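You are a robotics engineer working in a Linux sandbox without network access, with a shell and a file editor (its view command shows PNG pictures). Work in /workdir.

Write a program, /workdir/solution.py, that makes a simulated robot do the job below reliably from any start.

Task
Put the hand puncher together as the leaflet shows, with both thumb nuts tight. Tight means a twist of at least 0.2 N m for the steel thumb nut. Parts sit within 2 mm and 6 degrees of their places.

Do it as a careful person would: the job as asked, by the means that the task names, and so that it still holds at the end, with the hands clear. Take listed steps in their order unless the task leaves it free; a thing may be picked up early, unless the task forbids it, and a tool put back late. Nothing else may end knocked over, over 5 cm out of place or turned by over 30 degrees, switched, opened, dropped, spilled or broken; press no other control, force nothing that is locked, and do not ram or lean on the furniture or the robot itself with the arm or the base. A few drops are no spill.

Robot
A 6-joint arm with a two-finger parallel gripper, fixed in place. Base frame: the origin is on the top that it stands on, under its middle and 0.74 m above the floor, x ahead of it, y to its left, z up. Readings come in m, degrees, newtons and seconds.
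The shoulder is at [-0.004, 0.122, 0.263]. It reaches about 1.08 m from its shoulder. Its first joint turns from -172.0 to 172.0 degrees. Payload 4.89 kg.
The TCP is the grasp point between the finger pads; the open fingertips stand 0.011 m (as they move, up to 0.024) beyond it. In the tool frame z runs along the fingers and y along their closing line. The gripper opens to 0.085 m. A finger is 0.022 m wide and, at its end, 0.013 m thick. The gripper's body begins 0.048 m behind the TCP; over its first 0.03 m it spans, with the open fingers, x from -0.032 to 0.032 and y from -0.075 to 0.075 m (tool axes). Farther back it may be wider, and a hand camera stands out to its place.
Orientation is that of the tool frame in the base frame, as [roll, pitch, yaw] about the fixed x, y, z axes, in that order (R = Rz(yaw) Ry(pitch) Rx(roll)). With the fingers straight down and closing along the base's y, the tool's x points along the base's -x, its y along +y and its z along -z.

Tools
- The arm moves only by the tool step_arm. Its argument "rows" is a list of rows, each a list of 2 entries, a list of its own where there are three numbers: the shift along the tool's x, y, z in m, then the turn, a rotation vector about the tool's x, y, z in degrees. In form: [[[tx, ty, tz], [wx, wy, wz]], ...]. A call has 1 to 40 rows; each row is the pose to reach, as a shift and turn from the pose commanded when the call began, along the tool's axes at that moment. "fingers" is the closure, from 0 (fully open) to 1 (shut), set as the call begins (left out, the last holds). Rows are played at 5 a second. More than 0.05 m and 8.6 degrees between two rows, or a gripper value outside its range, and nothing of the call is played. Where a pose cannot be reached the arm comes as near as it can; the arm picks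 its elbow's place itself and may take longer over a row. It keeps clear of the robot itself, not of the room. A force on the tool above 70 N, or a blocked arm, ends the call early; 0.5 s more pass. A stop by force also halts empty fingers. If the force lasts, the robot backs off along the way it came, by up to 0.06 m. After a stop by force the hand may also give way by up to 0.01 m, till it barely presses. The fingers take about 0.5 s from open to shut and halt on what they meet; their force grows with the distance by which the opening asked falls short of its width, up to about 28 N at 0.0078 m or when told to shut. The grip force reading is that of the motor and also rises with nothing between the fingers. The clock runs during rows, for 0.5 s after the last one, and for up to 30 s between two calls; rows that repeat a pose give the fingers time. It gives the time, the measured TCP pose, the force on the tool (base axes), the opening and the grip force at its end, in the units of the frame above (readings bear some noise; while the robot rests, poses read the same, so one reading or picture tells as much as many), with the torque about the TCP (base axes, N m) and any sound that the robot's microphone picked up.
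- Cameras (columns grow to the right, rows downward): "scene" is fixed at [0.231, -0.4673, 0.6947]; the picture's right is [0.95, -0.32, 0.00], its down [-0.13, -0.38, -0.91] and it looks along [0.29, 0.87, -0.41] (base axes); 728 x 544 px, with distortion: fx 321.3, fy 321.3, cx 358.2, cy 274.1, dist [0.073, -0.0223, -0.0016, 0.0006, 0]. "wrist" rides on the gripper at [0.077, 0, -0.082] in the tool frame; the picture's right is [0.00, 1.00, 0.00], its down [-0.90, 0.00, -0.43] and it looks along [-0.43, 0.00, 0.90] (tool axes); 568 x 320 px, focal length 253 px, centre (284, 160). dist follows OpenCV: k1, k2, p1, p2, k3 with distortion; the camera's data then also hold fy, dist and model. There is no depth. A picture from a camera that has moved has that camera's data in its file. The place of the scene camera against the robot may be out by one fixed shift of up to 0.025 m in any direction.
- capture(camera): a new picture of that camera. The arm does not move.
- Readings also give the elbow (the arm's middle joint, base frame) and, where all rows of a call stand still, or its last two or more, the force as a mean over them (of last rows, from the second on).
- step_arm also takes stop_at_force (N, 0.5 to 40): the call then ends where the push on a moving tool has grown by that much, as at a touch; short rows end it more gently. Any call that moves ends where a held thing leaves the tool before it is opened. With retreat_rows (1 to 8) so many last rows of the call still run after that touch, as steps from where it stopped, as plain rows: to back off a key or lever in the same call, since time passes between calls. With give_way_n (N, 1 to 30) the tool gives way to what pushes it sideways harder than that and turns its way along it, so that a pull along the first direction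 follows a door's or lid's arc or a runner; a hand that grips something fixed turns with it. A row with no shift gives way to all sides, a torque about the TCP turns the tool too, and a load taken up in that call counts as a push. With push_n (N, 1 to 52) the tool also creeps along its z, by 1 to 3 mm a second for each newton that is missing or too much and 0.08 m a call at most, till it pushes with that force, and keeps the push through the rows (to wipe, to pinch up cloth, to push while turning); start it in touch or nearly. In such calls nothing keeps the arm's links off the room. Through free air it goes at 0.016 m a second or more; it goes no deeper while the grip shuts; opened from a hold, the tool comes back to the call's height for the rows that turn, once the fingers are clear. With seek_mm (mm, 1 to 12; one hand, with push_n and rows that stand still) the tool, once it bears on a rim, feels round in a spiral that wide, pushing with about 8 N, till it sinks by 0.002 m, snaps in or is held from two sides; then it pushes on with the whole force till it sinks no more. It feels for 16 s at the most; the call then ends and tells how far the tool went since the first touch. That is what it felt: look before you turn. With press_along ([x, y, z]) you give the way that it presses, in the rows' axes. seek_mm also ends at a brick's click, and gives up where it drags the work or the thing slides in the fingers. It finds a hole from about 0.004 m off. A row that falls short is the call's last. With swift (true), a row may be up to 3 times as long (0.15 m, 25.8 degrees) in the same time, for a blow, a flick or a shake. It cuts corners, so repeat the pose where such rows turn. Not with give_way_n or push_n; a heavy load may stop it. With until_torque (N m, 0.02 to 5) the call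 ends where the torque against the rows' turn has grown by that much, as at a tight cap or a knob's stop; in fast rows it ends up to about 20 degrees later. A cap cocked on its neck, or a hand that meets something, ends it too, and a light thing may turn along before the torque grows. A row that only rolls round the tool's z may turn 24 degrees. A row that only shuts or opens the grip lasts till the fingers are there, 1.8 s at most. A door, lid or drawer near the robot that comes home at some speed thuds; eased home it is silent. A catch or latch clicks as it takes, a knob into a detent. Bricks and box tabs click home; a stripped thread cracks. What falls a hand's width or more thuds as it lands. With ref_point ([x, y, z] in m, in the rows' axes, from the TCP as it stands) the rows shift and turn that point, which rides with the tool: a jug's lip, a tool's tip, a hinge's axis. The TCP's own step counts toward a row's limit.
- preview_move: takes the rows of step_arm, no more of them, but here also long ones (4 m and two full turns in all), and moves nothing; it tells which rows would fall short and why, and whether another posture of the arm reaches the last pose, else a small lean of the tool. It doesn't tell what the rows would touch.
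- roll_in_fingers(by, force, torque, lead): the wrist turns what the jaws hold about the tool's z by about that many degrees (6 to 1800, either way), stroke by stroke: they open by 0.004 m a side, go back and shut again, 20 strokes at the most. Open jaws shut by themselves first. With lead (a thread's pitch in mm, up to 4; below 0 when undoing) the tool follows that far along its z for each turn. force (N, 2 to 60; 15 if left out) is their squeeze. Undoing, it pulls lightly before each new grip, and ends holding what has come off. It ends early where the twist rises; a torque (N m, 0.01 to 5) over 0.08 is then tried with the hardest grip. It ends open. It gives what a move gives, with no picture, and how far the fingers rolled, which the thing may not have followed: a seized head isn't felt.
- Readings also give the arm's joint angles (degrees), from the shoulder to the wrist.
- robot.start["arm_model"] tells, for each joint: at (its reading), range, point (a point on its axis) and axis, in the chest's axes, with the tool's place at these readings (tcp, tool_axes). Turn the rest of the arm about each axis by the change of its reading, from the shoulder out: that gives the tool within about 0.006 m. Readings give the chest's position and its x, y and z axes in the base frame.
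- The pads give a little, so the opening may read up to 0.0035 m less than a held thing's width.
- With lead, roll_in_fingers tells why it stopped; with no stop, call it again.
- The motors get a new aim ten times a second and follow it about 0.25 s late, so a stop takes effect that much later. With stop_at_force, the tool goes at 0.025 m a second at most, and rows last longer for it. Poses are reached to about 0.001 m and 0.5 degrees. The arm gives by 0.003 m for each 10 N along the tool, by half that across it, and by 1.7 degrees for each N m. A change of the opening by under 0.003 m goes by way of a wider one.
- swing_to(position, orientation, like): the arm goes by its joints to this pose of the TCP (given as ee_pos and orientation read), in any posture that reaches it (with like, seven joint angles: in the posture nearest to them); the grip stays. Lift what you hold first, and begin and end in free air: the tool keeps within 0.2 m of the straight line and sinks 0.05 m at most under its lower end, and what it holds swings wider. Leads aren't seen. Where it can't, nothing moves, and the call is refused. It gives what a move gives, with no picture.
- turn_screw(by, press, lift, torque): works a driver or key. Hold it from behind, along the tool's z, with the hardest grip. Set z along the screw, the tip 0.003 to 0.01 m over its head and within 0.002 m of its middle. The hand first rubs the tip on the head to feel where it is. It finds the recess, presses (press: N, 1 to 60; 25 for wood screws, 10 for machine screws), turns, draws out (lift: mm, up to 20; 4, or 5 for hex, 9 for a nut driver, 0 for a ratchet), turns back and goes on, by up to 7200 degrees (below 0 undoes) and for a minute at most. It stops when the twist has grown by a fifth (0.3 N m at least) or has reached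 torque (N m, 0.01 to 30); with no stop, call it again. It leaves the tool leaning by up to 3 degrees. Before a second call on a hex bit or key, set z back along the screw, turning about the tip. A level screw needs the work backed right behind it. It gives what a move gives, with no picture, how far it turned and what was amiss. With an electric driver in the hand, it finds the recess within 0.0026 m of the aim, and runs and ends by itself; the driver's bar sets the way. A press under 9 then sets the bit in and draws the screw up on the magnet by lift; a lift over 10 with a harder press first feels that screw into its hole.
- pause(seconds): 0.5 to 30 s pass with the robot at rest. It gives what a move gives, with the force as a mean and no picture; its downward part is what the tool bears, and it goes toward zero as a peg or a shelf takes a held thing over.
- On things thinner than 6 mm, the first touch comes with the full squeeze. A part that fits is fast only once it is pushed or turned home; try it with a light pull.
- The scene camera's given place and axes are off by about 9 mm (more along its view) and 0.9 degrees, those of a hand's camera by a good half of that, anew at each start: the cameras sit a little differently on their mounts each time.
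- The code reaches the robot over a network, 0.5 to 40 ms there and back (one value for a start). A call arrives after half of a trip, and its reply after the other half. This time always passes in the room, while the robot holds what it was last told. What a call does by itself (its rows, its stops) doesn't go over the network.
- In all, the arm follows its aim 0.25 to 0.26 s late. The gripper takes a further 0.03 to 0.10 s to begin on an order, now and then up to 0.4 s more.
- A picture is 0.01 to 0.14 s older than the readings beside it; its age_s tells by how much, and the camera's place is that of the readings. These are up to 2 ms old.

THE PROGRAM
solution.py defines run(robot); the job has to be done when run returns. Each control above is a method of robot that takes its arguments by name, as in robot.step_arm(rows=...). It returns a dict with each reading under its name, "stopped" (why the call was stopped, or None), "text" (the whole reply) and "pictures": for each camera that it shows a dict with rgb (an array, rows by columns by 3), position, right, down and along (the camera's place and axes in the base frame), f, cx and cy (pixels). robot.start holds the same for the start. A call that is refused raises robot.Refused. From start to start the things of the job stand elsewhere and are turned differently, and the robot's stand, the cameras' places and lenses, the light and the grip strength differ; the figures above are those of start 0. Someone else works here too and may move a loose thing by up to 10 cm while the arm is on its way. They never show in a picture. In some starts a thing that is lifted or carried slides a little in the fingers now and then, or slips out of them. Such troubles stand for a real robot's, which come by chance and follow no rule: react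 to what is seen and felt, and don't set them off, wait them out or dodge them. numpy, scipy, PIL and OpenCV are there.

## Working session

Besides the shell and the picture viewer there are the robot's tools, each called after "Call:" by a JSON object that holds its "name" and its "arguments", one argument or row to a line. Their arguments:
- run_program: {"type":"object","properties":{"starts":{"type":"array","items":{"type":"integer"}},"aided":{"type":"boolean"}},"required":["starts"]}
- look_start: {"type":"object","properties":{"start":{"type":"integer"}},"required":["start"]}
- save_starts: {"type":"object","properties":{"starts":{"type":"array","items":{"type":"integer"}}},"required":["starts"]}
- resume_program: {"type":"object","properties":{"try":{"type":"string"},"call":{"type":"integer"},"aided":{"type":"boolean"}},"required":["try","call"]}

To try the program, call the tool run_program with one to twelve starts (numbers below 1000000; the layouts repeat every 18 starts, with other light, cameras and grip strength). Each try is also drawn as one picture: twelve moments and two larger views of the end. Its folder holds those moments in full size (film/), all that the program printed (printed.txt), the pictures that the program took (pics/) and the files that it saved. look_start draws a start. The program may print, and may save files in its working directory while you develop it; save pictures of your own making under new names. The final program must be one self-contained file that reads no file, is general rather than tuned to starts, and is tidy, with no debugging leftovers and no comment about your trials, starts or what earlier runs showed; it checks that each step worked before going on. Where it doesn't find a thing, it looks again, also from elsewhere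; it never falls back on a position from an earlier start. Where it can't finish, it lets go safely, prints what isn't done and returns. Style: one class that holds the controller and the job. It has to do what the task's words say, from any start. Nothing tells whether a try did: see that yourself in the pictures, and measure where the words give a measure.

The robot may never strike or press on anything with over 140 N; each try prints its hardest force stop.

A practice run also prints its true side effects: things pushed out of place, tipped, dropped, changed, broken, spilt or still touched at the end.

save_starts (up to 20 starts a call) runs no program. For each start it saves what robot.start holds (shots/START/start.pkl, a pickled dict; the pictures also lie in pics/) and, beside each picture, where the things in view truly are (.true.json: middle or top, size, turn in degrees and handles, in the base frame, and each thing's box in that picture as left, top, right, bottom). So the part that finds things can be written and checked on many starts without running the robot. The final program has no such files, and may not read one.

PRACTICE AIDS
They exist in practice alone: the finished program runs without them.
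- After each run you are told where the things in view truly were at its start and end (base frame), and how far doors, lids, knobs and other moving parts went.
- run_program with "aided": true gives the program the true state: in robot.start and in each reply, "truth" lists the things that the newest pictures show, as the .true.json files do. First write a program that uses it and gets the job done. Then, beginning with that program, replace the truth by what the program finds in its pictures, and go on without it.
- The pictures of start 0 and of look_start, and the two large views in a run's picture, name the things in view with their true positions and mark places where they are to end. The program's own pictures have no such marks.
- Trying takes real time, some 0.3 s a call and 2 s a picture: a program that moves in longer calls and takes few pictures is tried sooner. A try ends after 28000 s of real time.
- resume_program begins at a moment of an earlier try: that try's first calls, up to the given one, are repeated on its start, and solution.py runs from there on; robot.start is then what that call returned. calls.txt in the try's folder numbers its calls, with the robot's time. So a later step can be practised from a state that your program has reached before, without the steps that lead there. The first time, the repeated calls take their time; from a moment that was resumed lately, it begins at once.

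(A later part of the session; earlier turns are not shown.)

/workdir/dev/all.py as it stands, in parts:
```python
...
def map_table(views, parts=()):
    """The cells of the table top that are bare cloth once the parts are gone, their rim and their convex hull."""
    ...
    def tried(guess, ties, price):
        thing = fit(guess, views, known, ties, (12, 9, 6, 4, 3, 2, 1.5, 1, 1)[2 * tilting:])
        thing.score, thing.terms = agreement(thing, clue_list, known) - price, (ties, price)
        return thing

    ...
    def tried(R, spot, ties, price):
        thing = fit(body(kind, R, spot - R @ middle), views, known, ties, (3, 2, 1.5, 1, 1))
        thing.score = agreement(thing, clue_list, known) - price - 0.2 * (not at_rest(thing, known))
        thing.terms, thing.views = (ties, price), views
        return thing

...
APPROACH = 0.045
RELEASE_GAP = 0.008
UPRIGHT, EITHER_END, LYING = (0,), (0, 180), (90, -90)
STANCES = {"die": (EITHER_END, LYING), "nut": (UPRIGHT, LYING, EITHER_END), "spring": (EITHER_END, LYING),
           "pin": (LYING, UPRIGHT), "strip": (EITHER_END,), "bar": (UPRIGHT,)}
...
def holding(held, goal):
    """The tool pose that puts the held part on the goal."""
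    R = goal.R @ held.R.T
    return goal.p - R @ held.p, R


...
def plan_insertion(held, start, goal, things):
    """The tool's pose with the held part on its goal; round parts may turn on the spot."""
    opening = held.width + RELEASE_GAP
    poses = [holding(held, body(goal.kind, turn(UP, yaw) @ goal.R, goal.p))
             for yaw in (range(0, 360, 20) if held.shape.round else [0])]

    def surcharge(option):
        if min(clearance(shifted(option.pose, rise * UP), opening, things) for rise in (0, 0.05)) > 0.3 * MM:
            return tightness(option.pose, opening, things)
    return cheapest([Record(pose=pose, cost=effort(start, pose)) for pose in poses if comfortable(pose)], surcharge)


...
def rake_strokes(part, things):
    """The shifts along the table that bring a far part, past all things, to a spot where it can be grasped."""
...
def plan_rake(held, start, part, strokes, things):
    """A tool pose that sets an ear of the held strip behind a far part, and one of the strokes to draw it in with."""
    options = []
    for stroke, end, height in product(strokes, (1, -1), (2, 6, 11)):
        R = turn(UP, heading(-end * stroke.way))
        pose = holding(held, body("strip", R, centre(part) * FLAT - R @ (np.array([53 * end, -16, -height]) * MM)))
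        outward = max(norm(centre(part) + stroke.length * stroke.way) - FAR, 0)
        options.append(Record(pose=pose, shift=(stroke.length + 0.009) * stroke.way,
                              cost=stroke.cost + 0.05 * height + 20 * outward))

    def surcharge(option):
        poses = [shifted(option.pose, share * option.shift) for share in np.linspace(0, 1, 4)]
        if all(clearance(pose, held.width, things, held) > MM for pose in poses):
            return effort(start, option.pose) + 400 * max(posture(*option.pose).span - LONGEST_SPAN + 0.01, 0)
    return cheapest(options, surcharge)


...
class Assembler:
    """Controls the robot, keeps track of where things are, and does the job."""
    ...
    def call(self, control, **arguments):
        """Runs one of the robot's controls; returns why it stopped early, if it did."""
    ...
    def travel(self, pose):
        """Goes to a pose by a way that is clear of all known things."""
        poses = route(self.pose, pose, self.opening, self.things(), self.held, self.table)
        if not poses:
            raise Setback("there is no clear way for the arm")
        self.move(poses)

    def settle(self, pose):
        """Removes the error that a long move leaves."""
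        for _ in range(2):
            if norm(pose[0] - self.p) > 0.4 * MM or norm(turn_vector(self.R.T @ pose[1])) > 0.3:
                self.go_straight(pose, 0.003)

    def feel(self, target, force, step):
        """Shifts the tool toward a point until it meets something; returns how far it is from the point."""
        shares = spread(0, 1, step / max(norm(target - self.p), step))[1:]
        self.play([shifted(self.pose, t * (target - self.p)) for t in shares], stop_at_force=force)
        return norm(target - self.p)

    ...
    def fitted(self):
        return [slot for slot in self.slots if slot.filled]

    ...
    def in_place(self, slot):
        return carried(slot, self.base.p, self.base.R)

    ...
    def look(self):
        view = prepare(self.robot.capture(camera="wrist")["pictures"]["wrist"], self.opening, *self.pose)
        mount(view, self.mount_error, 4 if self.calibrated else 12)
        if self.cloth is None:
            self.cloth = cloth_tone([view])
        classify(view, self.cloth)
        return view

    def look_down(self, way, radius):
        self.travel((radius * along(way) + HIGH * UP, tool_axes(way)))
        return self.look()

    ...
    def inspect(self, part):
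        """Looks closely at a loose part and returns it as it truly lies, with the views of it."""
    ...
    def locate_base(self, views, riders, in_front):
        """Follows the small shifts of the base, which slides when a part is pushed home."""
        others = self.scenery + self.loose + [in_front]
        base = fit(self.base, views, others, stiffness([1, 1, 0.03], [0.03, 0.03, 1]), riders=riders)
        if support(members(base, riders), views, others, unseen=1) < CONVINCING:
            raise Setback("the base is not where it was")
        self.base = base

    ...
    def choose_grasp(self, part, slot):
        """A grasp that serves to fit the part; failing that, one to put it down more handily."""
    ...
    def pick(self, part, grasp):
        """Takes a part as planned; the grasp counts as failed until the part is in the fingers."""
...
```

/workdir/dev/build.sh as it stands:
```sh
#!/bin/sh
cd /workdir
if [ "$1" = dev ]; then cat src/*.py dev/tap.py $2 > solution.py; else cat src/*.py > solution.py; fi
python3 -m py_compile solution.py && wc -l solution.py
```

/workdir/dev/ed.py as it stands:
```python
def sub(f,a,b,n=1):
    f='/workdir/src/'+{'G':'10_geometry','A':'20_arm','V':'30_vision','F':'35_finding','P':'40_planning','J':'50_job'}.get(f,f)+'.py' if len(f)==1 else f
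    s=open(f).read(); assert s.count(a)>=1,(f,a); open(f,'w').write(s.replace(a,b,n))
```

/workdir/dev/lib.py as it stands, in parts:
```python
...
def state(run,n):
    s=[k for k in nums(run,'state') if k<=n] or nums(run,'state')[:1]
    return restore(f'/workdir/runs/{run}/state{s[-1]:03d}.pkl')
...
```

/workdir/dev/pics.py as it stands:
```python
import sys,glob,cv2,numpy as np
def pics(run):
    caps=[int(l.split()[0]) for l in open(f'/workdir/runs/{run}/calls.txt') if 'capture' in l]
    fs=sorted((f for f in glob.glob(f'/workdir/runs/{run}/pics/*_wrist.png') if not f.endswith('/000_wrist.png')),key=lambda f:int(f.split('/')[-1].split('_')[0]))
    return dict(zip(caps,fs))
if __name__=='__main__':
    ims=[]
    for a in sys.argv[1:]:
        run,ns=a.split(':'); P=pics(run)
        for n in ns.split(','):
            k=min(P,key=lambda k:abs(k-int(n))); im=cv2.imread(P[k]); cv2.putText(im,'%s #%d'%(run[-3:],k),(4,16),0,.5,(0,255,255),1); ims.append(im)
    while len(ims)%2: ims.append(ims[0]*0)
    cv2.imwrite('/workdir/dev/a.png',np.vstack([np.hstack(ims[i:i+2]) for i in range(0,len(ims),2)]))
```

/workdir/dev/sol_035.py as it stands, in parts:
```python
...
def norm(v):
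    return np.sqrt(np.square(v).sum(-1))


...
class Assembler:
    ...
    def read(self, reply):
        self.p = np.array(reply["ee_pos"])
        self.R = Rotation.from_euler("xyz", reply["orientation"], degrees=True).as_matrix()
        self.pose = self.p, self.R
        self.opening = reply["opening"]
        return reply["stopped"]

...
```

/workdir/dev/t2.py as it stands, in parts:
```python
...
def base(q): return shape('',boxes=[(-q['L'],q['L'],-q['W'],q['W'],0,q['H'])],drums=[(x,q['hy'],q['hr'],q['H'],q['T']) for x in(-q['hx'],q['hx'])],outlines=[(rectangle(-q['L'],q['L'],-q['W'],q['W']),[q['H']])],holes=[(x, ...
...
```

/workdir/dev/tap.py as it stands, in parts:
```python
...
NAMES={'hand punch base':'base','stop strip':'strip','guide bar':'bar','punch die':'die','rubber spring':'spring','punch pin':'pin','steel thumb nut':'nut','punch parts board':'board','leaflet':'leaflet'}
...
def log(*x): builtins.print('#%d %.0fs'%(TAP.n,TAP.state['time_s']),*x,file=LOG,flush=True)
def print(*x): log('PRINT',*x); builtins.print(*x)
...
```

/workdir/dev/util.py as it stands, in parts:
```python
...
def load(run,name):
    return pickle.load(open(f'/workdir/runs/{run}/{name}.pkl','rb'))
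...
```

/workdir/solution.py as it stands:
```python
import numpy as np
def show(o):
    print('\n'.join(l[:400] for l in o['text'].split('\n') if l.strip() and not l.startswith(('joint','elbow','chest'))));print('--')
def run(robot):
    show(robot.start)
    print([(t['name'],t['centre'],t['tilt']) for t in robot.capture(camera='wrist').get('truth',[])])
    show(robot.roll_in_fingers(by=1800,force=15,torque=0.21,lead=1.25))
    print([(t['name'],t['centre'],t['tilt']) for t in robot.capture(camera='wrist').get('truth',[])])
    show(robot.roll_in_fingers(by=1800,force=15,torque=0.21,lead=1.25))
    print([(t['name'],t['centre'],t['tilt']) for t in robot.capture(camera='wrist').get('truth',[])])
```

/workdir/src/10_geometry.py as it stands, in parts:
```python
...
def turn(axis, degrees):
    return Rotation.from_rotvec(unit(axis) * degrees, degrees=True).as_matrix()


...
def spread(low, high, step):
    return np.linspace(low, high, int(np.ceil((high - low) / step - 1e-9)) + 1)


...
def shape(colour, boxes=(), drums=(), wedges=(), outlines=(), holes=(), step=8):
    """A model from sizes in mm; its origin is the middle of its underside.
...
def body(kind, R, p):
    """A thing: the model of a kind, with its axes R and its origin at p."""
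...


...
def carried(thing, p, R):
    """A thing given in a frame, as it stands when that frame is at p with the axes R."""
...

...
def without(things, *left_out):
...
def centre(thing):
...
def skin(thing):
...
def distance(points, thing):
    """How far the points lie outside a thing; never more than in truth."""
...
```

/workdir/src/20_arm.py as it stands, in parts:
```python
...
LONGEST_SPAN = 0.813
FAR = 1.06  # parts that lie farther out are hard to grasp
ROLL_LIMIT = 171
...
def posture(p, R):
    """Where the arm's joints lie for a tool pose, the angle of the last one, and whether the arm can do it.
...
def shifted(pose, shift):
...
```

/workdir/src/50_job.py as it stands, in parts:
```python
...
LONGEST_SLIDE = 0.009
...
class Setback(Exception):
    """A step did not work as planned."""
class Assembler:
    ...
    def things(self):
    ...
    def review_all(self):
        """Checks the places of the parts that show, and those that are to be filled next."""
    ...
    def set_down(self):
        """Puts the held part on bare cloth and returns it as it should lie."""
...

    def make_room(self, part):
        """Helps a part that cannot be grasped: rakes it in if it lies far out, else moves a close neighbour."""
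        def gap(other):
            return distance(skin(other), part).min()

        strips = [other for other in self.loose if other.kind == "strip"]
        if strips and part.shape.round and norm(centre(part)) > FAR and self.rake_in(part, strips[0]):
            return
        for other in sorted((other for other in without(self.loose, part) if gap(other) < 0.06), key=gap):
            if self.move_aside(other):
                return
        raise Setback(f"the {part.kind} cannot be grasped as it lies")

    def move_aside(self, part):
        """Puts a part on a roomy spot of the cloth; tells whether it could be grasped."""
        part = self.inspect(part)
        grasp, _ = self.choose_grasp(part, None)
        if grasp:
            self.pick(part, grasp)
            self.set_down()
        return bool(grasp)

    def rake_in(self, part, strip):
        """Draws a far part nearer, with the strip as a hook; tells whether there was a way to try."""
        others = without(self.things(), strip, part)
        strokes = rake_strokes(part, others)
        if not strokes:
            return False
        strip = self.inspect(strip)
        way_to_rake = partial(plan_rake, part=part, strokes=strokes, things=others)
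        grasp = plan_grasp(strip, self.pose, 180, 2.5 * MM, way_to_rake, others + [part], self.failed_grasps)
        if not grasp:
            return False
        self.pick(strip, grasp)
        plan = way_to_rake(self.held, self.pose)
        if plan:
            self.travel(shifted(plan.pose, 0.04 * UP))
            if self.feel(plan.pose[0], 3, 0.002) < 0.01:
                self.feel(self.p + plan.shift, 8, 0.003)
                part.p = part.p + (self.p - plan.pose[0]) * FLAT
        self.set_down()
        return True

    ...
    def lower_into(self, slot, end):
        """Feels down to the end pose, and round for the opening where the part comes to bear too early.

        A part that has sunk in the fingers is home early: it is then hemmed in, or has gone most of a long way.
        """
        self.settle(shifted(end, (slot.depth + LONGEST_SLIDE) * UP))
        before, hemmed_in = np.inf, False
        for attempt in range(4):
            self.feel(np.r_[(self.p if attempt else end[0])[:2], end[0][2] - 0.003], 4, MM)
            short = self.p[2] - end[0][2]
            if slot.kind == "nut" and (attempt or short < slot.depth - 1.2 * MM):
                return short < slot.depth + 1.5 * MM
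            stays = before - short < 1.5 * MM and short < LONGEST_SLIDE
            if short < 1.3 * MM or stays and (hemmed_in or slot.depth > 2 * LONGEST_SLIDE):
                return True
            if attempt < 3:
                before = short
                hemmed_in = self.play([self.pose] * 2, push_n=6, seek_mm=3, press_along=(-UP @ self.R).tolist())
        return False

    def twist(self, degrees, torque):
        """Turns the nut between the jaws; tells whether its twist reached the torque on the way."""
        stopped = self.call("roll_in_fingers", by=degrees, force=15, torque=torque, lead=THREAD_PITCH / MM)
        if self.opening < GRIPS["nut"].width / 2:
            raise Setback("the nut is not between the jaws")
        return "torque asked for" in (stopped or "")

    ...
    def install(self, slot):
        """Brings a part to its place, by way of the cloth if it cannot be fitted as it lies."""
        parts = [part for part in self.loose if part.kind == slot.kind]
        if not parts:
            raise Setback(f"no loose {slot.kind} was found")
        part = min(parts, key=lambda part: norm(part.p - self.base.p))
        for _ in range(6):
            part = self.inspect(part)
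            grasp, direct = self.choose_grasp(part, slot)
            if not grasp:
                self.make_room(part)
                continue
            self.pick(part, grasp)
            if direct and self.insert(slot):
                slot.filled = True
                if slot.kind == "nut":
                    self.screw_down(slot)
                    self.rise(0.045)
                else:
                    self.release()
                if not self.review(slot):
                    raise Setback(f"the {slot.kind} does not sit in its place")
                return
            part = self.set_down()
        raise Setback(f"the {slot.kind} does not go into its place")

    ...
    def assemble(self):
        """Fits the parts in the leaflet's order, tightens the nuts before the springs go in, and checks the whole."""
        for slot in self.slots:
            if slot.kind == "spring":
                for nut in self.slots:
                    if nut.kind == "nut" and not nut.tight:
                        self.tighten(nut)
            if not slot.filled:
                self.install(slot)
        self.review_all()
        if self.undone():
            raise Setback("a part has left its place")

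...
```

Call:
{"name": "resume_program", "arguments": {
  "try": "035_start155",
  "call": 211,
  "aided": true
}}

```text
start 155: the program ran to its end; ended at 462 s after 5 calls; force stops 0; side effects: hp base is still touched; picture: runs/037_start155/film.png
truly, at the start (base frame, m): hand punch base middle [0.425, -0.266, 0.027], turned 121.0 degrees; stop strip middle [0.753, -0.563, 0.016], turned -51.0 degrees; guide bar middle [0.685, -0.63, 0.016], turned 135.0 degrees; punch die middle [0.699, -0.442, 0.018], turned -55.0 degrees; rubber spring middle [0.566, -0.612, 0.01], turned -134.0 degrees; punch pin middle [0.625, -0.676, 0.024], turned -115.0 degrees; punch die middle [0.518, -0.524, 0.012], turned -135.0 degrees; rubber spring middle [0.575, -0.43, 0.01], turned -11.0 degrees; punch pin middle [0.465, -0.458, 0.024], turned -105.0 degrees; steel thumb nut middle [0.835, -0.688, 0.008], turned 153.0 degrees; steel thumb nut middle [0.902, -0.601, 0.008], turned -96.0 degrees
truly, at the end (base frame, m): hand punch base middle [0.425, -0.266, 0.027], turned 121.0 degrees; stop strip middle [0.414, -0.273, 0.025], turned 121.0 degrees; guide bar middle [0.685, -0.63, 0.016], turned 135.0 degrees; punch die middle [0.42, -0.229, 0.02], turned -54.0 degrees; rubber spring middle [0.566, -0.612, 0.01], turned -134.0 degrees; punch pin middle [0.6, -0.687, 0.015], turned 175.0 degrees; punch die middle [0.455, -0.287, 0.02], turned -103.0 degrees; rubber spring middle [0.575, -0.43, 0.01], turned -11.0 degrees; punch pin middle [0.465, -0.458, 0.024], turned -105.0 degrees; steel thumb nut middle [0.835, -0.688, 0.008], turned 153.0 degrees; steel thumb nut middle [0.884, -0.603, 0.009], turned -97.0 degrees; punch parts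 board middle [0.707, -0.552, 0.021], turned 135.0 degrees; leaflet middle [0.452, -0.718, 0.133], turned 141.0 degrees; large printing plate middle [0.013, -0.376, 0.0], turned 135.0 degrees
 on the row's line, as far along as the tool got
--
[('hand punch base', [0.425, -0.266, 0.027], 0), ('stop strip', [0.414, -0.273, 0.025], 0), ('guide bar', [0.685, -0.63, 0.016], 0), ('punch die', [0.42, -0.229, 0.02], 0), ('rubber spring', [0.566, -0.612, 0.01], 0), ('punch pin', [0.6, -0.687, 0.015], 93), ('punch die', [0.455, -0.287, 0.02], 0), ('rubber spring', [0.575, -0.43, 0.01], 0), ('punch pin', [0.465, -0.458, 0.024], 0), ('steel thumb nut', [0.835, -0.688, 0.008], 0), ('steel thumb nut', [0.884, -0.603, 0.009], 18), ('punch parts board', [0.707, -0.552, 0.021], 0), ('leaflet', [0.452, -0.718, 0.133], 0), ('large printing plate', [0.013, -0.376, 0.0], 0)]
time_s: 460.0
ee_pos: [0.4433, -0.3462, 0.078]
orientation: [-179.6, 0.6, -172.2]
ft_force: [-0.4, 0.6, 0.2]
mean force: [0.16, 0.02, 0.26]
wrist_torque: [-0.01, -0.02, -0.06]
opening: 0.0001
grip_force: 25.3
fingers rolled: 0.0
strokes: 0
stopped: the jaws are shut, and hold nothing
--
[('hand punch base', [0.425, -0.266, 0.027], 0), ('stop strip', [0.414, -0.273, 0.025], 0), ('guide bar', [0.685, -0.63, 0.016], 0), ('punch die', [0.42, -0.229, 0.02], 0), ('rubber spring', [0.566, -0.612, 0.01], 0), ('punch pin', [0.6, -0.687, 0.015], 93), ('punch die', [0.455, -0.287, 0.02], 0), ('rubber spring', [0.575, -0.43, 0.01], 0), ('punch pin', [0.465, -0.458, 0.024], 0), ('steel thumb nut', [0.835, -0.688, 0.008], 0), ('steel thumb nut', [0.884, -0.603, 0.009], 18), ('punch parts board', [0.707, -0.552, 0.021], 0), ('leaflet', [0.452, -0.718, 0.133], 0), ('large printing plate', [0.013, -0.376, 0.0], 0)]
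time_s: 462.0
ee_pos: [0.4433, -0.3462, 0.078]
orientation: [-179.6, 0.6, -172.2]
ft_force: [-0.1, -0.6, 0.2]
mean force: [-0.03, -0.01, 0.08]
wrist_torque: [0.04, 0.0, -0.02]
opening: 0.0001
grip_force: 24.9
fingers rolled: 0.0
strokes: 0
stopped: the jaws are shut, and hold nothing
--
[('hand punch base', [0.425, -0.266, 0.027], 0), ('stop strip', [0.414, -0.273, 0.025], 0), ('guide bar', [0.685, -0.63, 0.016], 0), ('punch die', [0.42, -0.229, 0.02], 0), ('rubber spring', [0.566, -0.612, 0.01], 0), ('punch pin', [0.6, -0.687, 0.015], 93), ('punch die', [0.455, -0.287, 0.02], 0), ('rubber spring', [0.575, -0.43, 0.01], 0), ('punch pin', [0.465, -0.458, 0.024], 0), ('steel thumb nut', [0.835, -0.688, 0.008], 0), ('steel thumb nut', [0.884, -0.603, 0.009], 18), ('punch parts board', [0.707, -0.552, 0.021], 0), ('leaflet', [0.452, -0.718, 0.133], 0), ('large printing plate', [0.013, -0.376, 0.0], 0)]
```

```bash
cd /workdir; cp dev/sol_035.py solution.py; head -c 1500 runs/036_start152/printed.txt; echo; python3 - <<'E'
import glob,re,numpy as np
rows=[]
for f in sorted(glob.glob('/workdir/runs/0[23]*_start*/log.txt')):
    L=open(f).read().split('\n')
    for i,l in enumerate(L):
        if 'lower_into' in l and i+1<len(L) and 'roll_in' in L[i+1]:
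            v=np.array(re.search(r'\[(.*?)\]',l)[1].split(),float)
            seek=any('seek' in x for x in L[i-2:i])
            sh=[x for x in L[i-6:i] if 'see_held' in x][-1]
            d=re.search(r'd\[(.*?)\]',sh); lb=re.search(r'd\[(.*?)\]',[x for x in L[i-6:i] if 'locate_base' in x][-1])
            e=np.array(d[1].split(),float)-np.array(lb[1].split(),float) if d and lb else np.zeros(3)
            rows.append((f.split('/')[-2],v[2],seek,np.linalg.norm(e[:2]),e[2],L[i+1].split('roll_in_fingers')[1][:60]))
z=np.array([r[1] for r in rows]); print(len(rows),np.percentile(z,[0,5,25,50,75,95,100]),sum(r[2] for r in rows))
e=np.array([r[3] for r in rows]); print(np.percentile(e,[50,75,90,95,100]))
for r in sorted(rows,key=lambda r:-r[1])[:25]: print(r)
import collections; print(collections.Counter(r[5][:40] for r in rows).most_common(6))
E
```

```text
time_s: 456.2
ee_pos: [0.635, 0.017, 0.0781]
orientation: [-179.6, -0.4, -72.7]
ft_force: [0.6, -0.8, 0.9]
wrist_torque: [-0.01, -0.02, -0.03]
opening: 0.0268
grip_force: 39.5
stopped in row 11: the force on the tool changed by as much as was asked; the commanded pose now lies on the row's line, as far along as the tool got
--
[('hand punch base', [0.557, 0.041, 0.027], 0), ('stop strip', [0.557, 0.029, 0.025], 0), ('guide bar', [0.558, 0.038, 0.038], 0), ('punch die', [0.592, 0.056, 0.02], 0), ('rubber spring', [0.663, -0.073, 0.01], 0), ('punch pin', [0.704, -0.145, 0.024], 0), ('punch die', [0.524, 0.056, 0.02], 0), ('rubber spring', [0.675, 0.122, 0.01], 0), ('punch pin', [0.94, 0.107, 0.033], 0), ('steel thumb nut', [0.636, 0.013, 0.062], 0), ('steel thumb nut', [0.716, -0.092, 0.008], 0), ('punch parts board', [0.891, 0.013, 0.021], 0), ('leaflet', [0.856, -0.336, 0.133], 0)]
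time_s: 487.5
ee_pos: [0.6341, 0.0171, 0.0787]
orientation: [-180.0, 0.4, -162.7]
ft_force: [-0.4, -0.2, -0.1]
mean force: [-0.27, 0.12, 0.02]
wrist_torque: [-0.04, -0.01, -0.01]
opening: 0.0001
grip_force: 32.5
fingers rolled: 450.0
strokes: 3
stopped: the grip shut on nothing
--
[('hand punch base', [0.557, 0.041, 0.027], 0), ('stop strip', [0.557, 0.029, 0.025], 0), ('guide bar', [0.558, 0.038, 0.038], 0), ('punch die', [0.592, 0.056, 0.02], 0), ('rubber spring', [0.663, -0.073, 0.01], 0), ('punch pin', [0.704, -0.145, 0.024], 0), ('punch die', [0.524, 0.056, 0.02], 0), ('rubber spring', [0.675,
170 [6.17  6.538 7.02  7.265 7.49  7.752 8.82 ] 25
[0.86023253 1.2196298  1.6139946  1.8862745  2.42074369]
('020_start74', np.float64(8.82), False, np.float64(1.726267650163207), np.float64(-0.6), '  None 1070.0 [0.4 0.2 0.1]')
('021_start81', np.float64(8.7), False, np.float64(0.8999999999999999), np.float64(-0.4), '  the grip shut on nothing 150.0 [-0.1 -0.3 -0.2]')
('020_start74', np.float64(8.5), False, np.float64(1.431782106327635), np.float64(-0.4), '  None 1120.0 [ 0.3  0.  -0.2]')
('034_start142', np.float64(7.99), True, np.float64(0.6324555320336759), np.float64(0.1), '  None 1080.0 [-0.4  0.2  0.8]')
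('024_start93', np.float64(7.85), True, np.float64(0.4472135954999579), np.float64(0.1), '  None 1200.0 [ 0.7  0.7 -0.3]')
('034_start140', np.float64(7.79), False, np.float64(0.5099019513592785), np.float64(0.2), '  None 1160.0 [0.3 0.4 0.7]')
('034_start141', np.float64(7.78), False, np.float64(0.58309518948453), np.float64(-0.4), '  None 1230.0 [0.3 0.5 0.5]')
('028_start106', np.float64(7.77), False, np.float64(0.42426406871192857), np.float64(-0.4), '  None 990.0 [ 0.7 -0.4  0.4]')
('031_start131', np.float64(7.77), False, np.float64(0.4123105625617661), np.float64(0.0), '  None 1050.0 [ 0.9  0.  -1. ]')
('020_start69', np.float64(7.73), False, np.float64(0.6403124237432849), np.float64(0.2), '  None 1090.0 [-1.5 -0.1 -0.9]')
('034_start144', np.float64(7.73), True, np.float64(0.806225774829855), np.float64(0.30000000000000004), '  None 910.0 [0.5 0.8 1. ]')
('025_start66', np.float64(7.71), False, np.float64(0.22360679774997894), np.float64(-0.19999999999999998), '  None 1120.0 [-1.  -0.4  0.5]')
('029_start116', np.float64(7.71), False, np.float64(1.5811388300841898), np.float64(-0.30000000000000004), '  None 1200.0 [-0.1 -0.3  0.7]')
('021_start79', np.float64(7.7), False, np.float64(0.9055385138137417), np.float64(-0.19999999999999998), '  None 1170.0 [-0.9  0.3  0.4]')
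('028_start114', np.float64(7.7), False, np.float64(1.3038404810405297), np.float64(0.0), '  None 1140.0 [ 0.  -0.4  0.2]')
('034_start148', np.float64(7.7), False, np.float64(0.30000000000000004), np.float64(0.30000000000000004), '  None 1100.0 [-0.1  0.2  0.8]')
('021_start75', np.float64(7.69), False, np.float64(1.0999999999999999), np.float64(-0.7000000000000001), '  None 1130.0 [ 0.  -0.3 -0.3]')
('031_start139', np.float64(7.68), False, np.float64(0.223606797749979), np.float64(-0.2), '  None 910.0 [-0.3  0.7  0.5]')
('034_start142', np.float64(7.68), True, np.float64(1.118033988749895), np.float64(0.4), '  None 1200.0 [0.5 0.8 0.1]')
('021_start79', np.float64(7.67), False, np.float64(0.7810249675906655), np.float64(-0.4), '  None 1070.0 [-0.1 -0.3 -0.6]')
('028_start106', np.float64(7.66), False, np.float64(1.063014581273465), np.float64(-0.5), '  None 1200.0 [ 0.4  0.1 -0.5]')
('028_start109', np.float64(7.65), False, np.float64(1.4142135623730951), np.float64(0.30000000000000004), '  None 1140.0 [-0.2  0.2  0.7]')
('031_start128', np.float64(7.64), False, np.float64(0.22360679774997896), np.float64(0.0), '  None 1060.0 [0.1 0.8 0.2]')
('020_start71', np.float64(7.63), False, np.float64(0.9848857801796104), np.float64(0.1), '  None 890.0 [-1.   0.  -0.1]')
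('029_start122', np.float64(7.6), False, np.float64(0.8544003745317532), np.float64(0.30000000000000004), '  None 1210.0 [ 0.5  0.7 -0.6]')
[('  None 1090.0 [-1.5 -0.1 -0.9]', 1), ('  None 1150.0 [ 0.1  0.  -0.7]', 1), ('  None 1200.0 [-0.3 -0.5 -0.1]', 1), ('  None 1080.0 [ 0.3  0.2 -1.1]', 1), ('  None 1110.0 [-0.7  0.4  0.5]', 1), ('  None 890.0 [-1.   0.  -0.1]', 1)]
```

```bash
cd /workdir; grep -n "inspect nut\|seek\|lower_into" runs/034_start144/log.txt | cut -c1-170; grep -h -B1 -A1 "seek" runs/03[14]*/log.txt | grep -B2 roll_in | grep seek | cut -d' ' -f3- | cut -c1-100 | head -3; grep -h -A2 "seek" runs/0[23]*/log.txt | grep -B2 roll_in | grep seek | cut -d' ' -f7- | cut -c1-80 | sort | uniq -c; head -30 dev/lab7.py
```

```text
11:#48 117s lower_into True [ 0.22 -0.41 -0.59] cpu0
27:#92 206s     step_arm seek stopped in row 2: it sank and bears again, or is held from two sides;   [ 0.4  0.2 -0.4]
28:#93 207s lower_into True [ 0.18  0.49 -0.41] cpu0
38:#122 282s     step_arm seek stopped in row 2: it sank and bears again, or is held from two sides;   [-0.3  0.4 -0.7]
39:#123 283s lower_into True [-0.77  0.01 -1.51] cpu0
49:#154 353s     step_arm seek stopped in row 2: it sank and bears again, or is held from two sides;   [ 0.8 -0.3 -2.7]
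50:#155 354s lower_into True [-0.64  1.03  0.64] cpu0
53:#166 370s inspect nut 0.71 t0/0 d[0.0 0.3 -0.6] r0.63 cpu1
60:#180 395s lower_into True [-0.33 -0.13  7.58] cpu0
65:#192 547s inspect nut 0.71 t0/0 d[-0.4 -0.9 -0.6] r0.69 cpu1
72:#207 582s     step_arm seek stopped in row 2: it sank and bears again, or is held from two sides;   [-0.3  0.9  0.9]
73:#208 583s lower_into True [-0.04 -0.72  7.73] cpu0
98:#269 876s lower_into True [-0.73 -0.27 -0.16] cpu0
108:#293 920s lower_into True [-0.01 -0.88 -0.44] cpu0
133:#384 1082s     step_arm seek stopped in row 2: it sank and bears again, or is held from two sides;   [-0.4  0.1  0.5]
134:#385 1083s lower_into True [-1.77  0.91 -0.43] cpu0
144:#411 1144s     step_arm seek stopped in row 2: it sank and bears again, or is held from two sides;   [ 1.5 -0.4  1.2]
145:#412 1145s lower_into True [ 0.21 -2.56  0.54] cpu0
      1 step_arm seek None  [-1.3 -2.1  0.6]
      1 step_arm seek None  [3.3 0.8 4.7]
     23 step_arm seek stopped in row 2: it sank and bears again, or is held from two sid

RNG=np.random.default_rng()
def assemble(self):
    o=open('drops.txt','a')
    for trial in range(22):
        parts=[p for p in self.loose if p.shape.round and norm(p.p)<1.0 and tilt(p)%179<2]
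        if not parts or getattr(self,'count',0)>=16: return
        part=parts[RNG.integers(len(parts))]
        part=self.inspect(part)
        if tilt(part)%179>2: continue
        others=without(self.things(),part)
        grasp=plan_grasp(part,self.pose,10,GRIPS[part.kind].lowest,lambda held,start:Record(cost=0),others)
        if not grasp: self.loose=without(self.loose,part)+[part]; continue
        self.pick(part,grasp)
        spot=free_spots(self.table,self.base.p+0.2*unit(self.board.p-self.base.p),self.things())[0]
        h=RNG.choice([5,10,20,45])*MM; lean=RNG.choice([0,0,15,35]); step=RNG.choice([.013,.013,.006])
        R=tool_axes(heading(spot),lean); pt=carried(self.held,np.zeros(3),R); foot=centre(pt)*FLAT+skin(pt)[:,2].min()*UP
        way=along(RNG.uniform(0,360))
        a=(spot-foot+h*UP-way*step*1.5,R)
        if min(clearance(shifted(a,way*step*k),self.opening+.012,self.things()) for k in (0,3))<.002: self.set_down(); continue
        self.travel(a)
        kind=self.held.kind; w=self.opening; self.held=None
        self.play([shifted(a,way*step*k) for k in (1,2,3)],fingers=float(1-(w+.012)/FULL_OPENING))
        self.rise(.06); self.set_fingers(FULL_OPENING)
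        known=[centre(t) for t in self.loose if t.kind==kind]
        self.travel((spot-.1*unit(spot)+.35*UP,tool_axes(heading(spot)))); self.call('pause',seconds=2); self.look()
        c=[t for t in TAP.truth if NAMES[t['name']]==kind and all(norm(np.array(t['centre'])-k)>.012 for k in known) and t['centre'][2]>-.01]
        self.count=getattr(self,'count',0)+1
        if c:
            t=min(c,key=lambda t:norm(np.array(t['centre'])-spot)); d=norm((np.array(t['centre'])-spot)*FLAT)
```

```bash
cd /workdir; cat > dev/lab8.py <<'E'

import base64
def restore(self,blob):
    vars(self).update(pickle.loads(base64.b64decode(blob)))
    self.board=[t for t in self.scenery if t.kind=='board'][0]
    for t in self.loose+self.scenery+self.slots+[self.base]: t.shape=SHAPES[t.kind]
def nutinfo(self):
    self.look(); c=[t for t in TAP.truth if NAMES[t['name']]=='nut']; t=min(c,key=lambda t:norm(np.array(t['centre'])-self.p))
    return 'nut %s t%d y%d'%((np.array(t['centre'])-carried(self.held,*self.pose).p)*1000,t['tilt'],t['yaw'])
def F(): return np.array(TAP.state['ft_force']),np.array(TAP.state['wrist_torque'])
def labrun(self):
    restore(self,BLOB); slot=self.slots[4]
    part=self.inspect(min((p for p in self.loose if p.kind=='nut'),key=lambda p:norm(p.p-self.base.p)))
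    grasp,_=self.choose_grasp(part,slot); self.pick(part,grasp)
    for off,deg,push in TRIALS:
        goal=self.in_place(slot)
        poses=[holding(self.held,body('nut',turn(UP,y)@goal.R,goal.p)) for y in range(0,360,20)]
        pose=min(poses,key=lambda q:abs(posture(*q).roll+100))
        self.travel(shifted(pose,(slot.depth+.016)*UP)); self.feel(pose[0]+(slot.depth+LONGEST_SLIDE)*UP,5,.004)
        view=self.look(); self.locate_base([view],self.fitted(),carried(self.held,*self.pose))
        goal=self.in_place(slot); goal.R=pose[1]@self.held.R; end=shifted(holding(self.held,goal),np.array([*off,0])*MM)
        self.settle(shifted(end,(slot.depth+LONGEST_SLIDE)*UP)); self.feel(end[0]-.003*UP,4,MM)
        log('TRIAL',off,deg,push,'short',(self.p-end[0])*1000,*F(),nutinfo(self))
        axis=(self.held.p*[1,1,0]).tolist()
        st=self.call('step_arm',rows=[[[0,0,0],[0,0,a]] for a in spread(0,deg,8)[1:].tolist()],push_n=push,ref_point=axis)
        log('   turned',st,(self.p-end[0])*1000,*F(),nutinfo(self))
        z=self.p[2]
        st=self.call('step_arm',rows=[[[0,0,-a*MM],[0,0,0]] for a in (1,2,3,3,3)])
        log('   pulled',st,'rose %.2f'%((self.p[2]-z)*1000),*F(),TAP.state.get('mean force'),nutinfo(self))
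        if abs(F()[0][2])>2:
            self.call('step_arm',rows=[[[0,0,.0015],[0,0,0]]]*2)
            st=self.call('step_arm',rows=[[[0,0,-a/360*THREAD_PITCH],[0,0,-a]] for a in spread(0,min(deg+60,179),8)[1:].tolist()],ref_point=axis)
            if deg+60>179: self.call('step_arm',rows=[[[0,0,-a/360*THREAD_PITCH],[0,0,-a]] for a in spread(0,50,8)[1:].tolist()],ref_point=axis)
        left=self.feel(self.p+.015*UP,8,.002); log('   lifted',left,nutinfo(self))
        if left>.005: return
Assembler.run=labrun
TRIALS=[((0,0),170,4),((3,0),170,4),((0,1.5),170,4),((0,-2),170,4),((-1,0),90,4),((0,4),170,4),((1,1),170,6),((0,0),45,4),((-2.5,0),170,4)]
E
python3 - <<'E'
import base64,pickle
d=pickle.load(open('/workdir/runs/034_start144/state166.pkl','rb'))
from types import SimpleNamespace as R
open('/workdir/dev/blob144.py','w').write('BLOB=%r\n'%base64.b64encode(pickle.dumps({k:v for k,v in d.items() if k not in('p','R','pose','opening','table')})))
E
cat >> dev/blob144.py <<'E'
_r=restore
def restore(self,b):
    _r(self,b); self.table=map_table([self.look_down(10,r) for r in (.42,.6,.82)],self.loose)
E
dev/build.sh dev "dev/lab8.py dev/blob144.py"
```

```text
1956 solution.py
```

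Call:
{"name": "resume_program", "arguments": {
  "try": "034_start144",
  "call": 165,
  "aided": true
}}

```text
start 144: the program ran to its end; ended at 640 s after 156 calls; force stops 0; side effects: hp pin1 on the floor; hp nut1 is still touched; picture: runs/038_start144/film.png
truly, at the start (base frame, m): hand punch base middle [0.455, 0.092, 0.027], turned 171.0 degrees; stop strip middle [0.936, 0.107, 0.016], turned 177.0 degrees; guide bar middle [0.974, -0.001, 0.016], turned 162.0 degrees; punch die middle [0.801, -0.056, 0.009], turned -116.0 degrees; rubber spring middle [0.584, 0.0, 0.01], turned -10.0 degrees; punch pin middle [0.955, 0.212, 0.024], turned -128.0 degrees; punch die middle [1.091, 0.12, 0.009], turned -179.0 degrees; rubber spring middle [0.669, 0.119, 0.01], turned -77.0 degrees; punch pin middle [0.833, 0.209, 0.016], turned 176.0 degrees; steel thumb nut middle [0.692, -0.003, 0.008], turned 81.0 degrees; steel thumb nut middle [0.616, 0.134, 0.008], turned 78.0 degrees
truly, at the end (base frame, m): hand punch base middle [0.453, 0.091, 0.027], turned 170.0 degrees; stop strip middle [0.451, 0.079, 0.025], turned 170.0 degrees; guide bar middle [0.981, -0.005, 0.015], turned 164.0 degrees; punch die middle [0.489, 0.1, 0.02], turned -106.0 degrees; rubber spring middle [0.584, 0.0, 0.01], turned -10.0 degrees; punch pin middle [0.956, 0.214, 0.024], turned -127.0 degrees; punch die middle [0.422, 0.112, 0.02], turned -134.0 degrees; rubber spring middle [0.669, 0.119, 0.01], turned -77.0 degrees; steel thumb nut middle [0.692, -0.003, 0.008], turned 81.0 degrees; steel thumb nut middle [0.525, 0.057, 0.076], turned 140.0 degrees; punch parts board middle [0.906, 0.109, 0.021], turned 177.0 degrees; large printing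 plate middle [0.276, -0.256, 0.0], turned -180.0 degrees; plate cleaner bottle middle [0.55, -0.37, 0.119], turned -165.0 degrees
```

```bash
cd /workdir; cut -c1-200 runs/038_start144/log.txt
```

```text
#10 387s inspect nut 0.72 t0/0 d[-0.0 0.7 -0.6] r0.63 cpu1
#10 387s choose_grasp direct True lean 0 slant 0 open 41 cost 0.00 cpu0
#18 400s see_held [ 0.05 -0.05 -0.72] [ 0.   -0.83  0.  ] model: nut t0/1 d[0.2 -0.4 -0.6] open 27.0 cpu0
#18 400s pick support 0.76 open 27.0 cpu0
#18 400s     route 1 6 11 34 62 70
#21 405s locate_base support 0.61 base t0/0 d[-0.3 0.3 -0.1] y-0.2 cpu0
#25 411s TRIAL (0, 0) 170 4 short [-0.02  0.14  7.28] [ 0.7 -0.3 -3. ] [ 0.02 -0.03 -0.04] nut [-0.15 -0.1   7.65] t0 y72
#26 416s     step_arm seek None  [0.2 0.3 3.4]
#27 416s    turned None [ 0.58 -2.36  6.58] [0.2 0.3 3.4] [0.03 0.02 0.03] nut [-0.54  0.61  7.35] t0 y-97
#29 418s    pulled None rose 0.00 [ 1.9  0.1 -5.3] [-0.06 -0.06 -0.03] [1.85, 0.33, -5.9] nut [-0.54  0.61  7.35] t0 y-97
#34 428s    lifted 0.0011445523142259496 nut [ 0.35 -0.1   8.16] t0 y132
#34 428s     route 68 73 62 33 62 70
#37 434s locate_base support 0.61 base t0/0 d[-0.3 0.2 -0.1] y-0.2 cpu0
#41 440s TRIAL (3, 0) 170 4 short [-0.18 -0.57  8.68] [ 1.3  0.4 -0.2] [ 0.06 -0.02  0.  ] nut [ 0.21 -0.42  8.26] t0 y73
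#42 445s     step_arm seek None  [-1.2 -1.5  4. ]
#43 445s    turned None [ 0.42 -3.37  8.68] [-1.2 -1.5  4. ] [-0.04  0.04  0.01] nut [-0.08  0.78  7.25] t1 y-97
#45 446s    pulled None rose 1.70 [-0.6 -0.4 -0.5] [ 0.01  0.   -0.01] [-0.21, 0.1, -0.38] nut [0.29 0.62 8.55] t1 y-97
#47 449s    lifted 0.0018384776310850118 nut [-0.51  0.32  8.05] t1 y-97
#47 449s     route 72 77 62 43 13 11 11 11 13 43 62 70
#51 461s locate_base support 0.61 base t0/0 d[-0.1 0.3 -0.1] y-0.2 cpu0
#55 467s TRIAL (0, 1.5) 170 4 short [ 0.01 -0.56  7.08] [0.  0.4 0.6] [0.01 0.01 0.  ] nut [ 0.58 -1.09  7.86] t0 y80
#56 472s     step_arm seek None  [-3.6 -4.3  3. ]
#57 472s    turned None [ 0.71 -4.66  6.48] [-3.6 -4.3  3. ] [-0.09 -0.05  0.04] nut [0.28 1.49 7.46] t0 y-90
#59 473s    pulled None rose 0.00 [-0.4 -4.8 -4.3] [-0.14  0.09  0.  ] [0.58, -4.63, -4.39] nut [0.19 1.46 7.46] t0 y-90
#64 483s    lifted 0.0011000000000000226 nut [ 1.45 -0.8   7.76] t0 y139
#64 483s     route 69 74 62 42 62 70
#67 489s locate_base support 0.60 base t0/0 d[0.0 0.2 -0.1] y-0.1 cpu0
#71 495s TRIAL (0, -2) 170 4 short [-1.49  0.89  8.88] [0.  0.1 1.1] [0.   0.   0.04] nut [-0.07 -1.13  8.06] t0 y80
#72 500s     step_arm seek None  [ 4.4 -0.6  0.3]
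#73 500s    turned None [-0.69 -1.81  7.08] [ 4.4 -0.6  0.3] [-0.03 -0.07 -0.01] nut [-0.55  1.03  7.85] t0 y-88
#75 502s    pulled None rose 0.00 [ 6.8 -0.8 -7.3] [-0.05 -0.14  0.01] [7.77, -1.35, -8.12] nut [-0.56  1.18  7.86] t0 y-88
#80 512s    lifted 0.0014247806848774964 nut [0.   0.42 7.76] t0 y141
#80 512s     route 70 75 62 36 62 70
#83 518s locate_base support 0.60 base t0/0 d[-0.3 0.6 -0.1] y0.2 cpu0
#87 523s TRIAL (-1, 0) 90 4 short [ 1.25 -0.55  7.58] [ 0.4 -1.3 -3.8] [-0.04 -0.01  0.01] nut [-0.04 -0.04  7.36] t0 y82
#88 526s     step_arm seek None  [-3.  -4.4  2.1]
#89 526s    turned None [ 1.95 -0.95  7.18] [-3.  -4.4  2.1] [-0.06  0.02  0.02] nut [ 0.1  -0.33  7.76] t0 y-9
#91 528s    pulled None rose 0.00 [ 0.7 -0.4 -2.7] [-0.02  0.02  0.01] [0.4, -0.43, -3.04] nut [ 0.15 -0.38  7.76] t0 y-9
#95 535s    lifted 0.001268857754044948 nut [-0.16 -0.31  7.95] t0 y141
#95 535s     route 69 74 58 58 58 70
#98 541s locate_base support 0.60 base t0/0 d[-0.2 0.6 -0.1] y0.2 cpu0
#102 547s TRIAL (0, 4) 170 4 short [0.71 1.01 8.98] [0.  0.  0.3] [0.02 0.02 0.01] nut [0.24 0.25 7.96] t0 y81
#103 552s     step_arm seek None  [ 0.4 -1.1  3.8]
#104 552s    turned None [ 0.41 -0.89  8.98] [ 0.4 -1.1  3.8] [-0.02  0.   -0.02] nut [-0.13 -0.59  7.95] t1 y-89
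#106 554s    pulled None rose 1.40 [ 0.8 -0.4  0.6] [-0.02  0.01 -0.03] [0.16, -0.19, -0.45] nut [-0.07 -0.22  7.55] t1 y-89
#108 556s    lifted 0.0013964240043768637 nut [-0.37  0.28  7.65] t1 y-89
#108 556s     route 71 76 62 43 13 11 11 11 33 62 70
#112 567s locate_base support 0.60 base t0/0 d[-0.1 0.6 -0.1] y0.2 cpu0
#116 573s TRIAL (1, 1) 170 6 short [-0.93 -1.11  7.28] [-1.3 -1.9 -1.8] [-0.03 -0.02  0.01] nut [-0.16  0.41  7.66] t0 y81
#117 578s     step_arm seek None  [-2.1  0.6  5.4]
#118 578s    turned None [-0.53 -2.71  6.48] [-2.1  0.6  5.4] [-0.01  0.04  0.03] nut [-0.3   0.39  7.45] t0 y-89
#120 580s    pulled None rose 0.00 [ 1.6 -3.2 -3.6] [-0.03 -0.05  0.  ] [2.02, -2.78, -2.96] nut [-0.21  0.44  7.46] t0 y-89
#125 590s    lifted 0.0004999999999999699 nut [-0.15  0.31  7.66] t0 y139
#125 590s     route 68 73 62 36 62 70
#128 596s locate_base support 0.59 base t0/0 d[-0.2 0.6 -0.1] y0.4 cpu0
#132 601s TRIAL (0, 0) 45 4 short [ 0.   -0.54  6.98] [ 0.  -0.8 -1.8] [0.02 0.05 0.  ] nut [-0.17 -0.26  7.96] t0 y80
#133 603s     step_arm seek None  [-5.5  0.7  3.5]
#134 603s    turned None [ 0.8  -0.54  6.98] [-5.5  0.7  3.5] [ 0.02 -0.03  0.04] nut [-0.23 -0.4   7.95] t0 y36
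#136 605s    pulled None rose 0.00 [-3.2  1.4 -4.1] [-0.07 -0.11  0.  ] [-3.02, 1.45, -4.8] nut [-0.16 -0.4   7.95] t0 y36
#140 611s    lifted 0.0011090536506409448 nut [-0.52 -0.23  7.76] t0 y141
#140 611s     route 68 73 62 43 62 70
#143 617s locate_base support 0.62 base t0/0 d[-0.2 0.8 -0.1] y0.2 cpu0
#147 623s TRIAL (-2.5, 0) 170 4 short [0.28 0.25 8.78] [-0.5  0.7  0.3] [-0.01  0.01  0.  ] nut [ 0.28 -0.1   8.16] t0 y81
#148 628s     step_arm seek None  [ 4.2 -5.   1.8]
#149 628s    turned None [ 1.68 -2.95  6.28] [ 4.2 -5.   1.8] [-0.1  -0.14  0.01] nut [0.24 0.43 7.65] t0 y-89
#151 630s    pulled None rose 0.00 [ 6.2 -4.5 -2.8] [-0.13 -0.14  0.03] [6.17, -4.16, -4.31] nut [0.28 0.44 7.65] t0 y-89
#156 640s    lifted 0.0013152946437965944 nut [0.45 0.31 8.56] t0 y140
```

```bash
cd /workdir/dev; cat > /tmp/e.py <<'E'
from ed import sub
sub('P','''RELEASE_GAP = 0.008
''','''RELEASE_GAP = 0.008
FIRST_TURN = 104  # by which a nut is started on its thread before the jaws let go of it
''')
sub('P','''    """The tool's pose with the held part on its goal; round parts may turn on the spot."""
    opening = held.width + RELEASE_GAP
    poses = [holding(held, body(goal.kind, turn(UP, yaw) @ goal.R, goal.p))
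             for yaw in (range(0, 360, 20) if held.shape.round else [0])]
''','''    """The tool's pose with the held part on its goal; round parts may turn on the spot."""
    opening = held.width + RELEASE_GAP
    poses = [holding(held, body(goal.kind, turn(UP, yaw) @ goal.R, goal.p))
             for yaw in (range(0, 360, 20) if held.shape.round else [0])]
    if held.kind == "nut":
        poses = [pose for pose in poses if posture(*pose).roll + FIRST_TURN < ROLL_LIMIT - 5]
''')
sub('J','''            if slot.kind == "nut" and (attempt or short < slot.depth - 1.2 * MM):
                return short < slot.depth + 1.5 * MM
            stays = before - short < 1.5 * MM and short < LONGEST_SLIDE
            if short < 1.3 * MM or stays and (hemmed_in or slot.depth > 2 * LONGEST_SLIDE):
                return True
''','''            if slot.kind == "nut":
                home = (attempt or short < slot.depth - 1.2 * MM) and self.start_thread()
            else:
                stays = before - short < 1.5 * MM and short < LONGEST_SLIDE
                home = short < 1.3 * MM or stays and (hemmed_in or slot.depth > 2 * LONGEST_SLIDE)
            if home:
                return True
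''')
sub('J','''    def twist(self, degrees, torque):''','''    def start_thread(self):
        """Gives the held nut a first turn on its stud; tells whether it then stands a light pull."""
        def spin(degrees, **options):
            rows = [[[0, 0, 0], [0, 0, step]] for step in np.linspace(0, degrees, 14)[1:].tolist()]
            self.call("step_arm", rows=rows, ref_point=(self.held.p * FLAT).tolist(), **options)

        roll = posture(*self.pose).roll
        spin(FIRST_TURN, push_n=4)
        if self.feel(self.p + 0.005 * UP, 7, MM) > 0.0035:
            return True
        spin(roll - posture(*self.pose).roll)
        return False

    def twist(self, degrees, torque):''')
s=open('/workdir/src/50_job.py').read()
old=s[s.index('    def make_room('):s.index('        way_to_rake = ')]
sub('J',old,'''    def make_room(self, part):
        """Helps a part that cannot be grasped: rakes it in if it lies far out, else moves a close neighbour."""
        def gap(other):
            return distance(skin(other), part).min()

        neighbours = sorted((other for other in without(self.loose, part) if gap(other) < 0.06), key=gap)
        if not (self.rake_in(part) or any(self.move_aside(self.inspect(other)) for other in neighbours)):
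            raise Setback(f"the {part.kind} cannot be grasped as it lies")

    def move_aside(self, part):
        """Puts a part on a roomy spot of the cloth; tells whether it could be grasped."""
        grasp, _ = self.choose_grasp(part, None)
        if grasp:
            self.pick(part, grasp)
            self.set_down()
        return bool(grasp)

    def gather(self):
        """Fetches the small parts from the edge of the arm's reach, while the strip is still free to rake with."""
        for part in [part for part in self.loose if part.shape.round and norm(centre(part)) > FAR]:
            for _ in range(3):
                part = self.inspect(part)
                if self.move_aside(part) or not self.rake_in(part):
                    break

    def rake_in(self, part):
        """Draws a small part nearer that lies far out, with the strip as a hook; tells whether that could be tried."""
        strips = [other for other in self.loose if other.kind == "strip"]
        if not (strips and part.shape.round and norm(centre(part)) > FAR):
            return False
        others = without(self.things(), strips[0], part)
        strokes = rake_strokes(part, others)
        if not strokes:
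            return False
        strip = self.inspect(strips[0])
''')
sub('J','''            if not slot.filled:
                self.install(slot)
        self.review_all()''','''            if not slot.filled:
                if slot.kind == "strip":
                    self.gather()
                self.install(slot)
        self.review_all()''')
sub('A','FAR = 1.06  # parts that lie farther out are hard to grasp','FAR = 1.02  # parts that lie farther out are at the edge of the arm\'s reach')
sub('P','''        outward = max(norm(centre(part) + stroke.length * stroke.way) - FAR, 0)
''','''        outward = max(norm(centre(part) + stroke.length * stroke.way) - FAR - 0.04, 0)
''')
E
PYTHONPATH=. python3 /tmp/e.py; cd ..; sed -n '/def make_room/,/def insert/p' src/50_job.py;  python3 dev/pics.py 035_start152:320,322,590,592
```

```text
    def make_room(self, part):
        """Helps a part that cannot be grasped: rakes it in if it lies far out, else moves a close neighbour."""
        def gap(other):
            return distance(skin(other), part).min()

        neighbours = sorted((other for other in without(self.loose, part) if gap(other) < 0.06), key=gap)
        if not (self.rake_in(part) or any(self.move_aside(self.inspect(other)) for other in neighbours)):
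            raise Setback(f"the {part.kind} cannot be grasped as it lies")

    def move_aside(self, part):
        """Puts a part on a roomy spot of the cloth; tells whether it could be grasped."""
        grasp, _ = self.choose_grasp(part, None)
        if grasp:
            self.pick(part, grasp)
            self.set_down()
        return bool(grasp)

    def gather(self):
        """Fetches the small parts from the edge of the arm's reach, while the strip is still free to rake with."""
        for part in [part for part in self.loose if part.shape.round and norm(centre(part)) > FAR]:
            for _ in range(3):
                part = self.inspect(part)
                if self.move_aside(part) or not self.rake_in(part):
                    break

    def rake_in(self, part):
        """Draws a small part nearer that lies far out, with the strip as a hook; tells whether that could be tried."""
        strips = [other for other in self.loose if other.kind == "strip"]
        if not (strips and part.shape.round and norm(centre(part)) > FAR):
            return False
        others = without(self.things(), strips[0], part)
        strokes = rake_strokes(part, others)
        if not strokes:
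            return False
        strip = self.inspect(strips[0])
        way_to_rake = partial(plan_rake, part=part, strokes=strokes, things=others)
        grasp = plan_grasp(strip, self.pose, 180, 2.5 * MM, way_to_rake, others + [part], self.failed_grasps)
        if not grasp:
            return False
        self.pick(strip, grasp)
        plan = way_to_rake(self.held, self.pose)
        if plan:
            self.travel(shifted(plan.pose, 0.04 * UP))
            if self.feel(plan.pose[0], 3, 0.002) < 0.01:
                self.feel(self.p + plan.shift, 8, 0.003)
                part.p = part.p + (self.p - plan.pose[0]) * FLAT
        self.set_down()
        return True

    def insert(self, slot):
```

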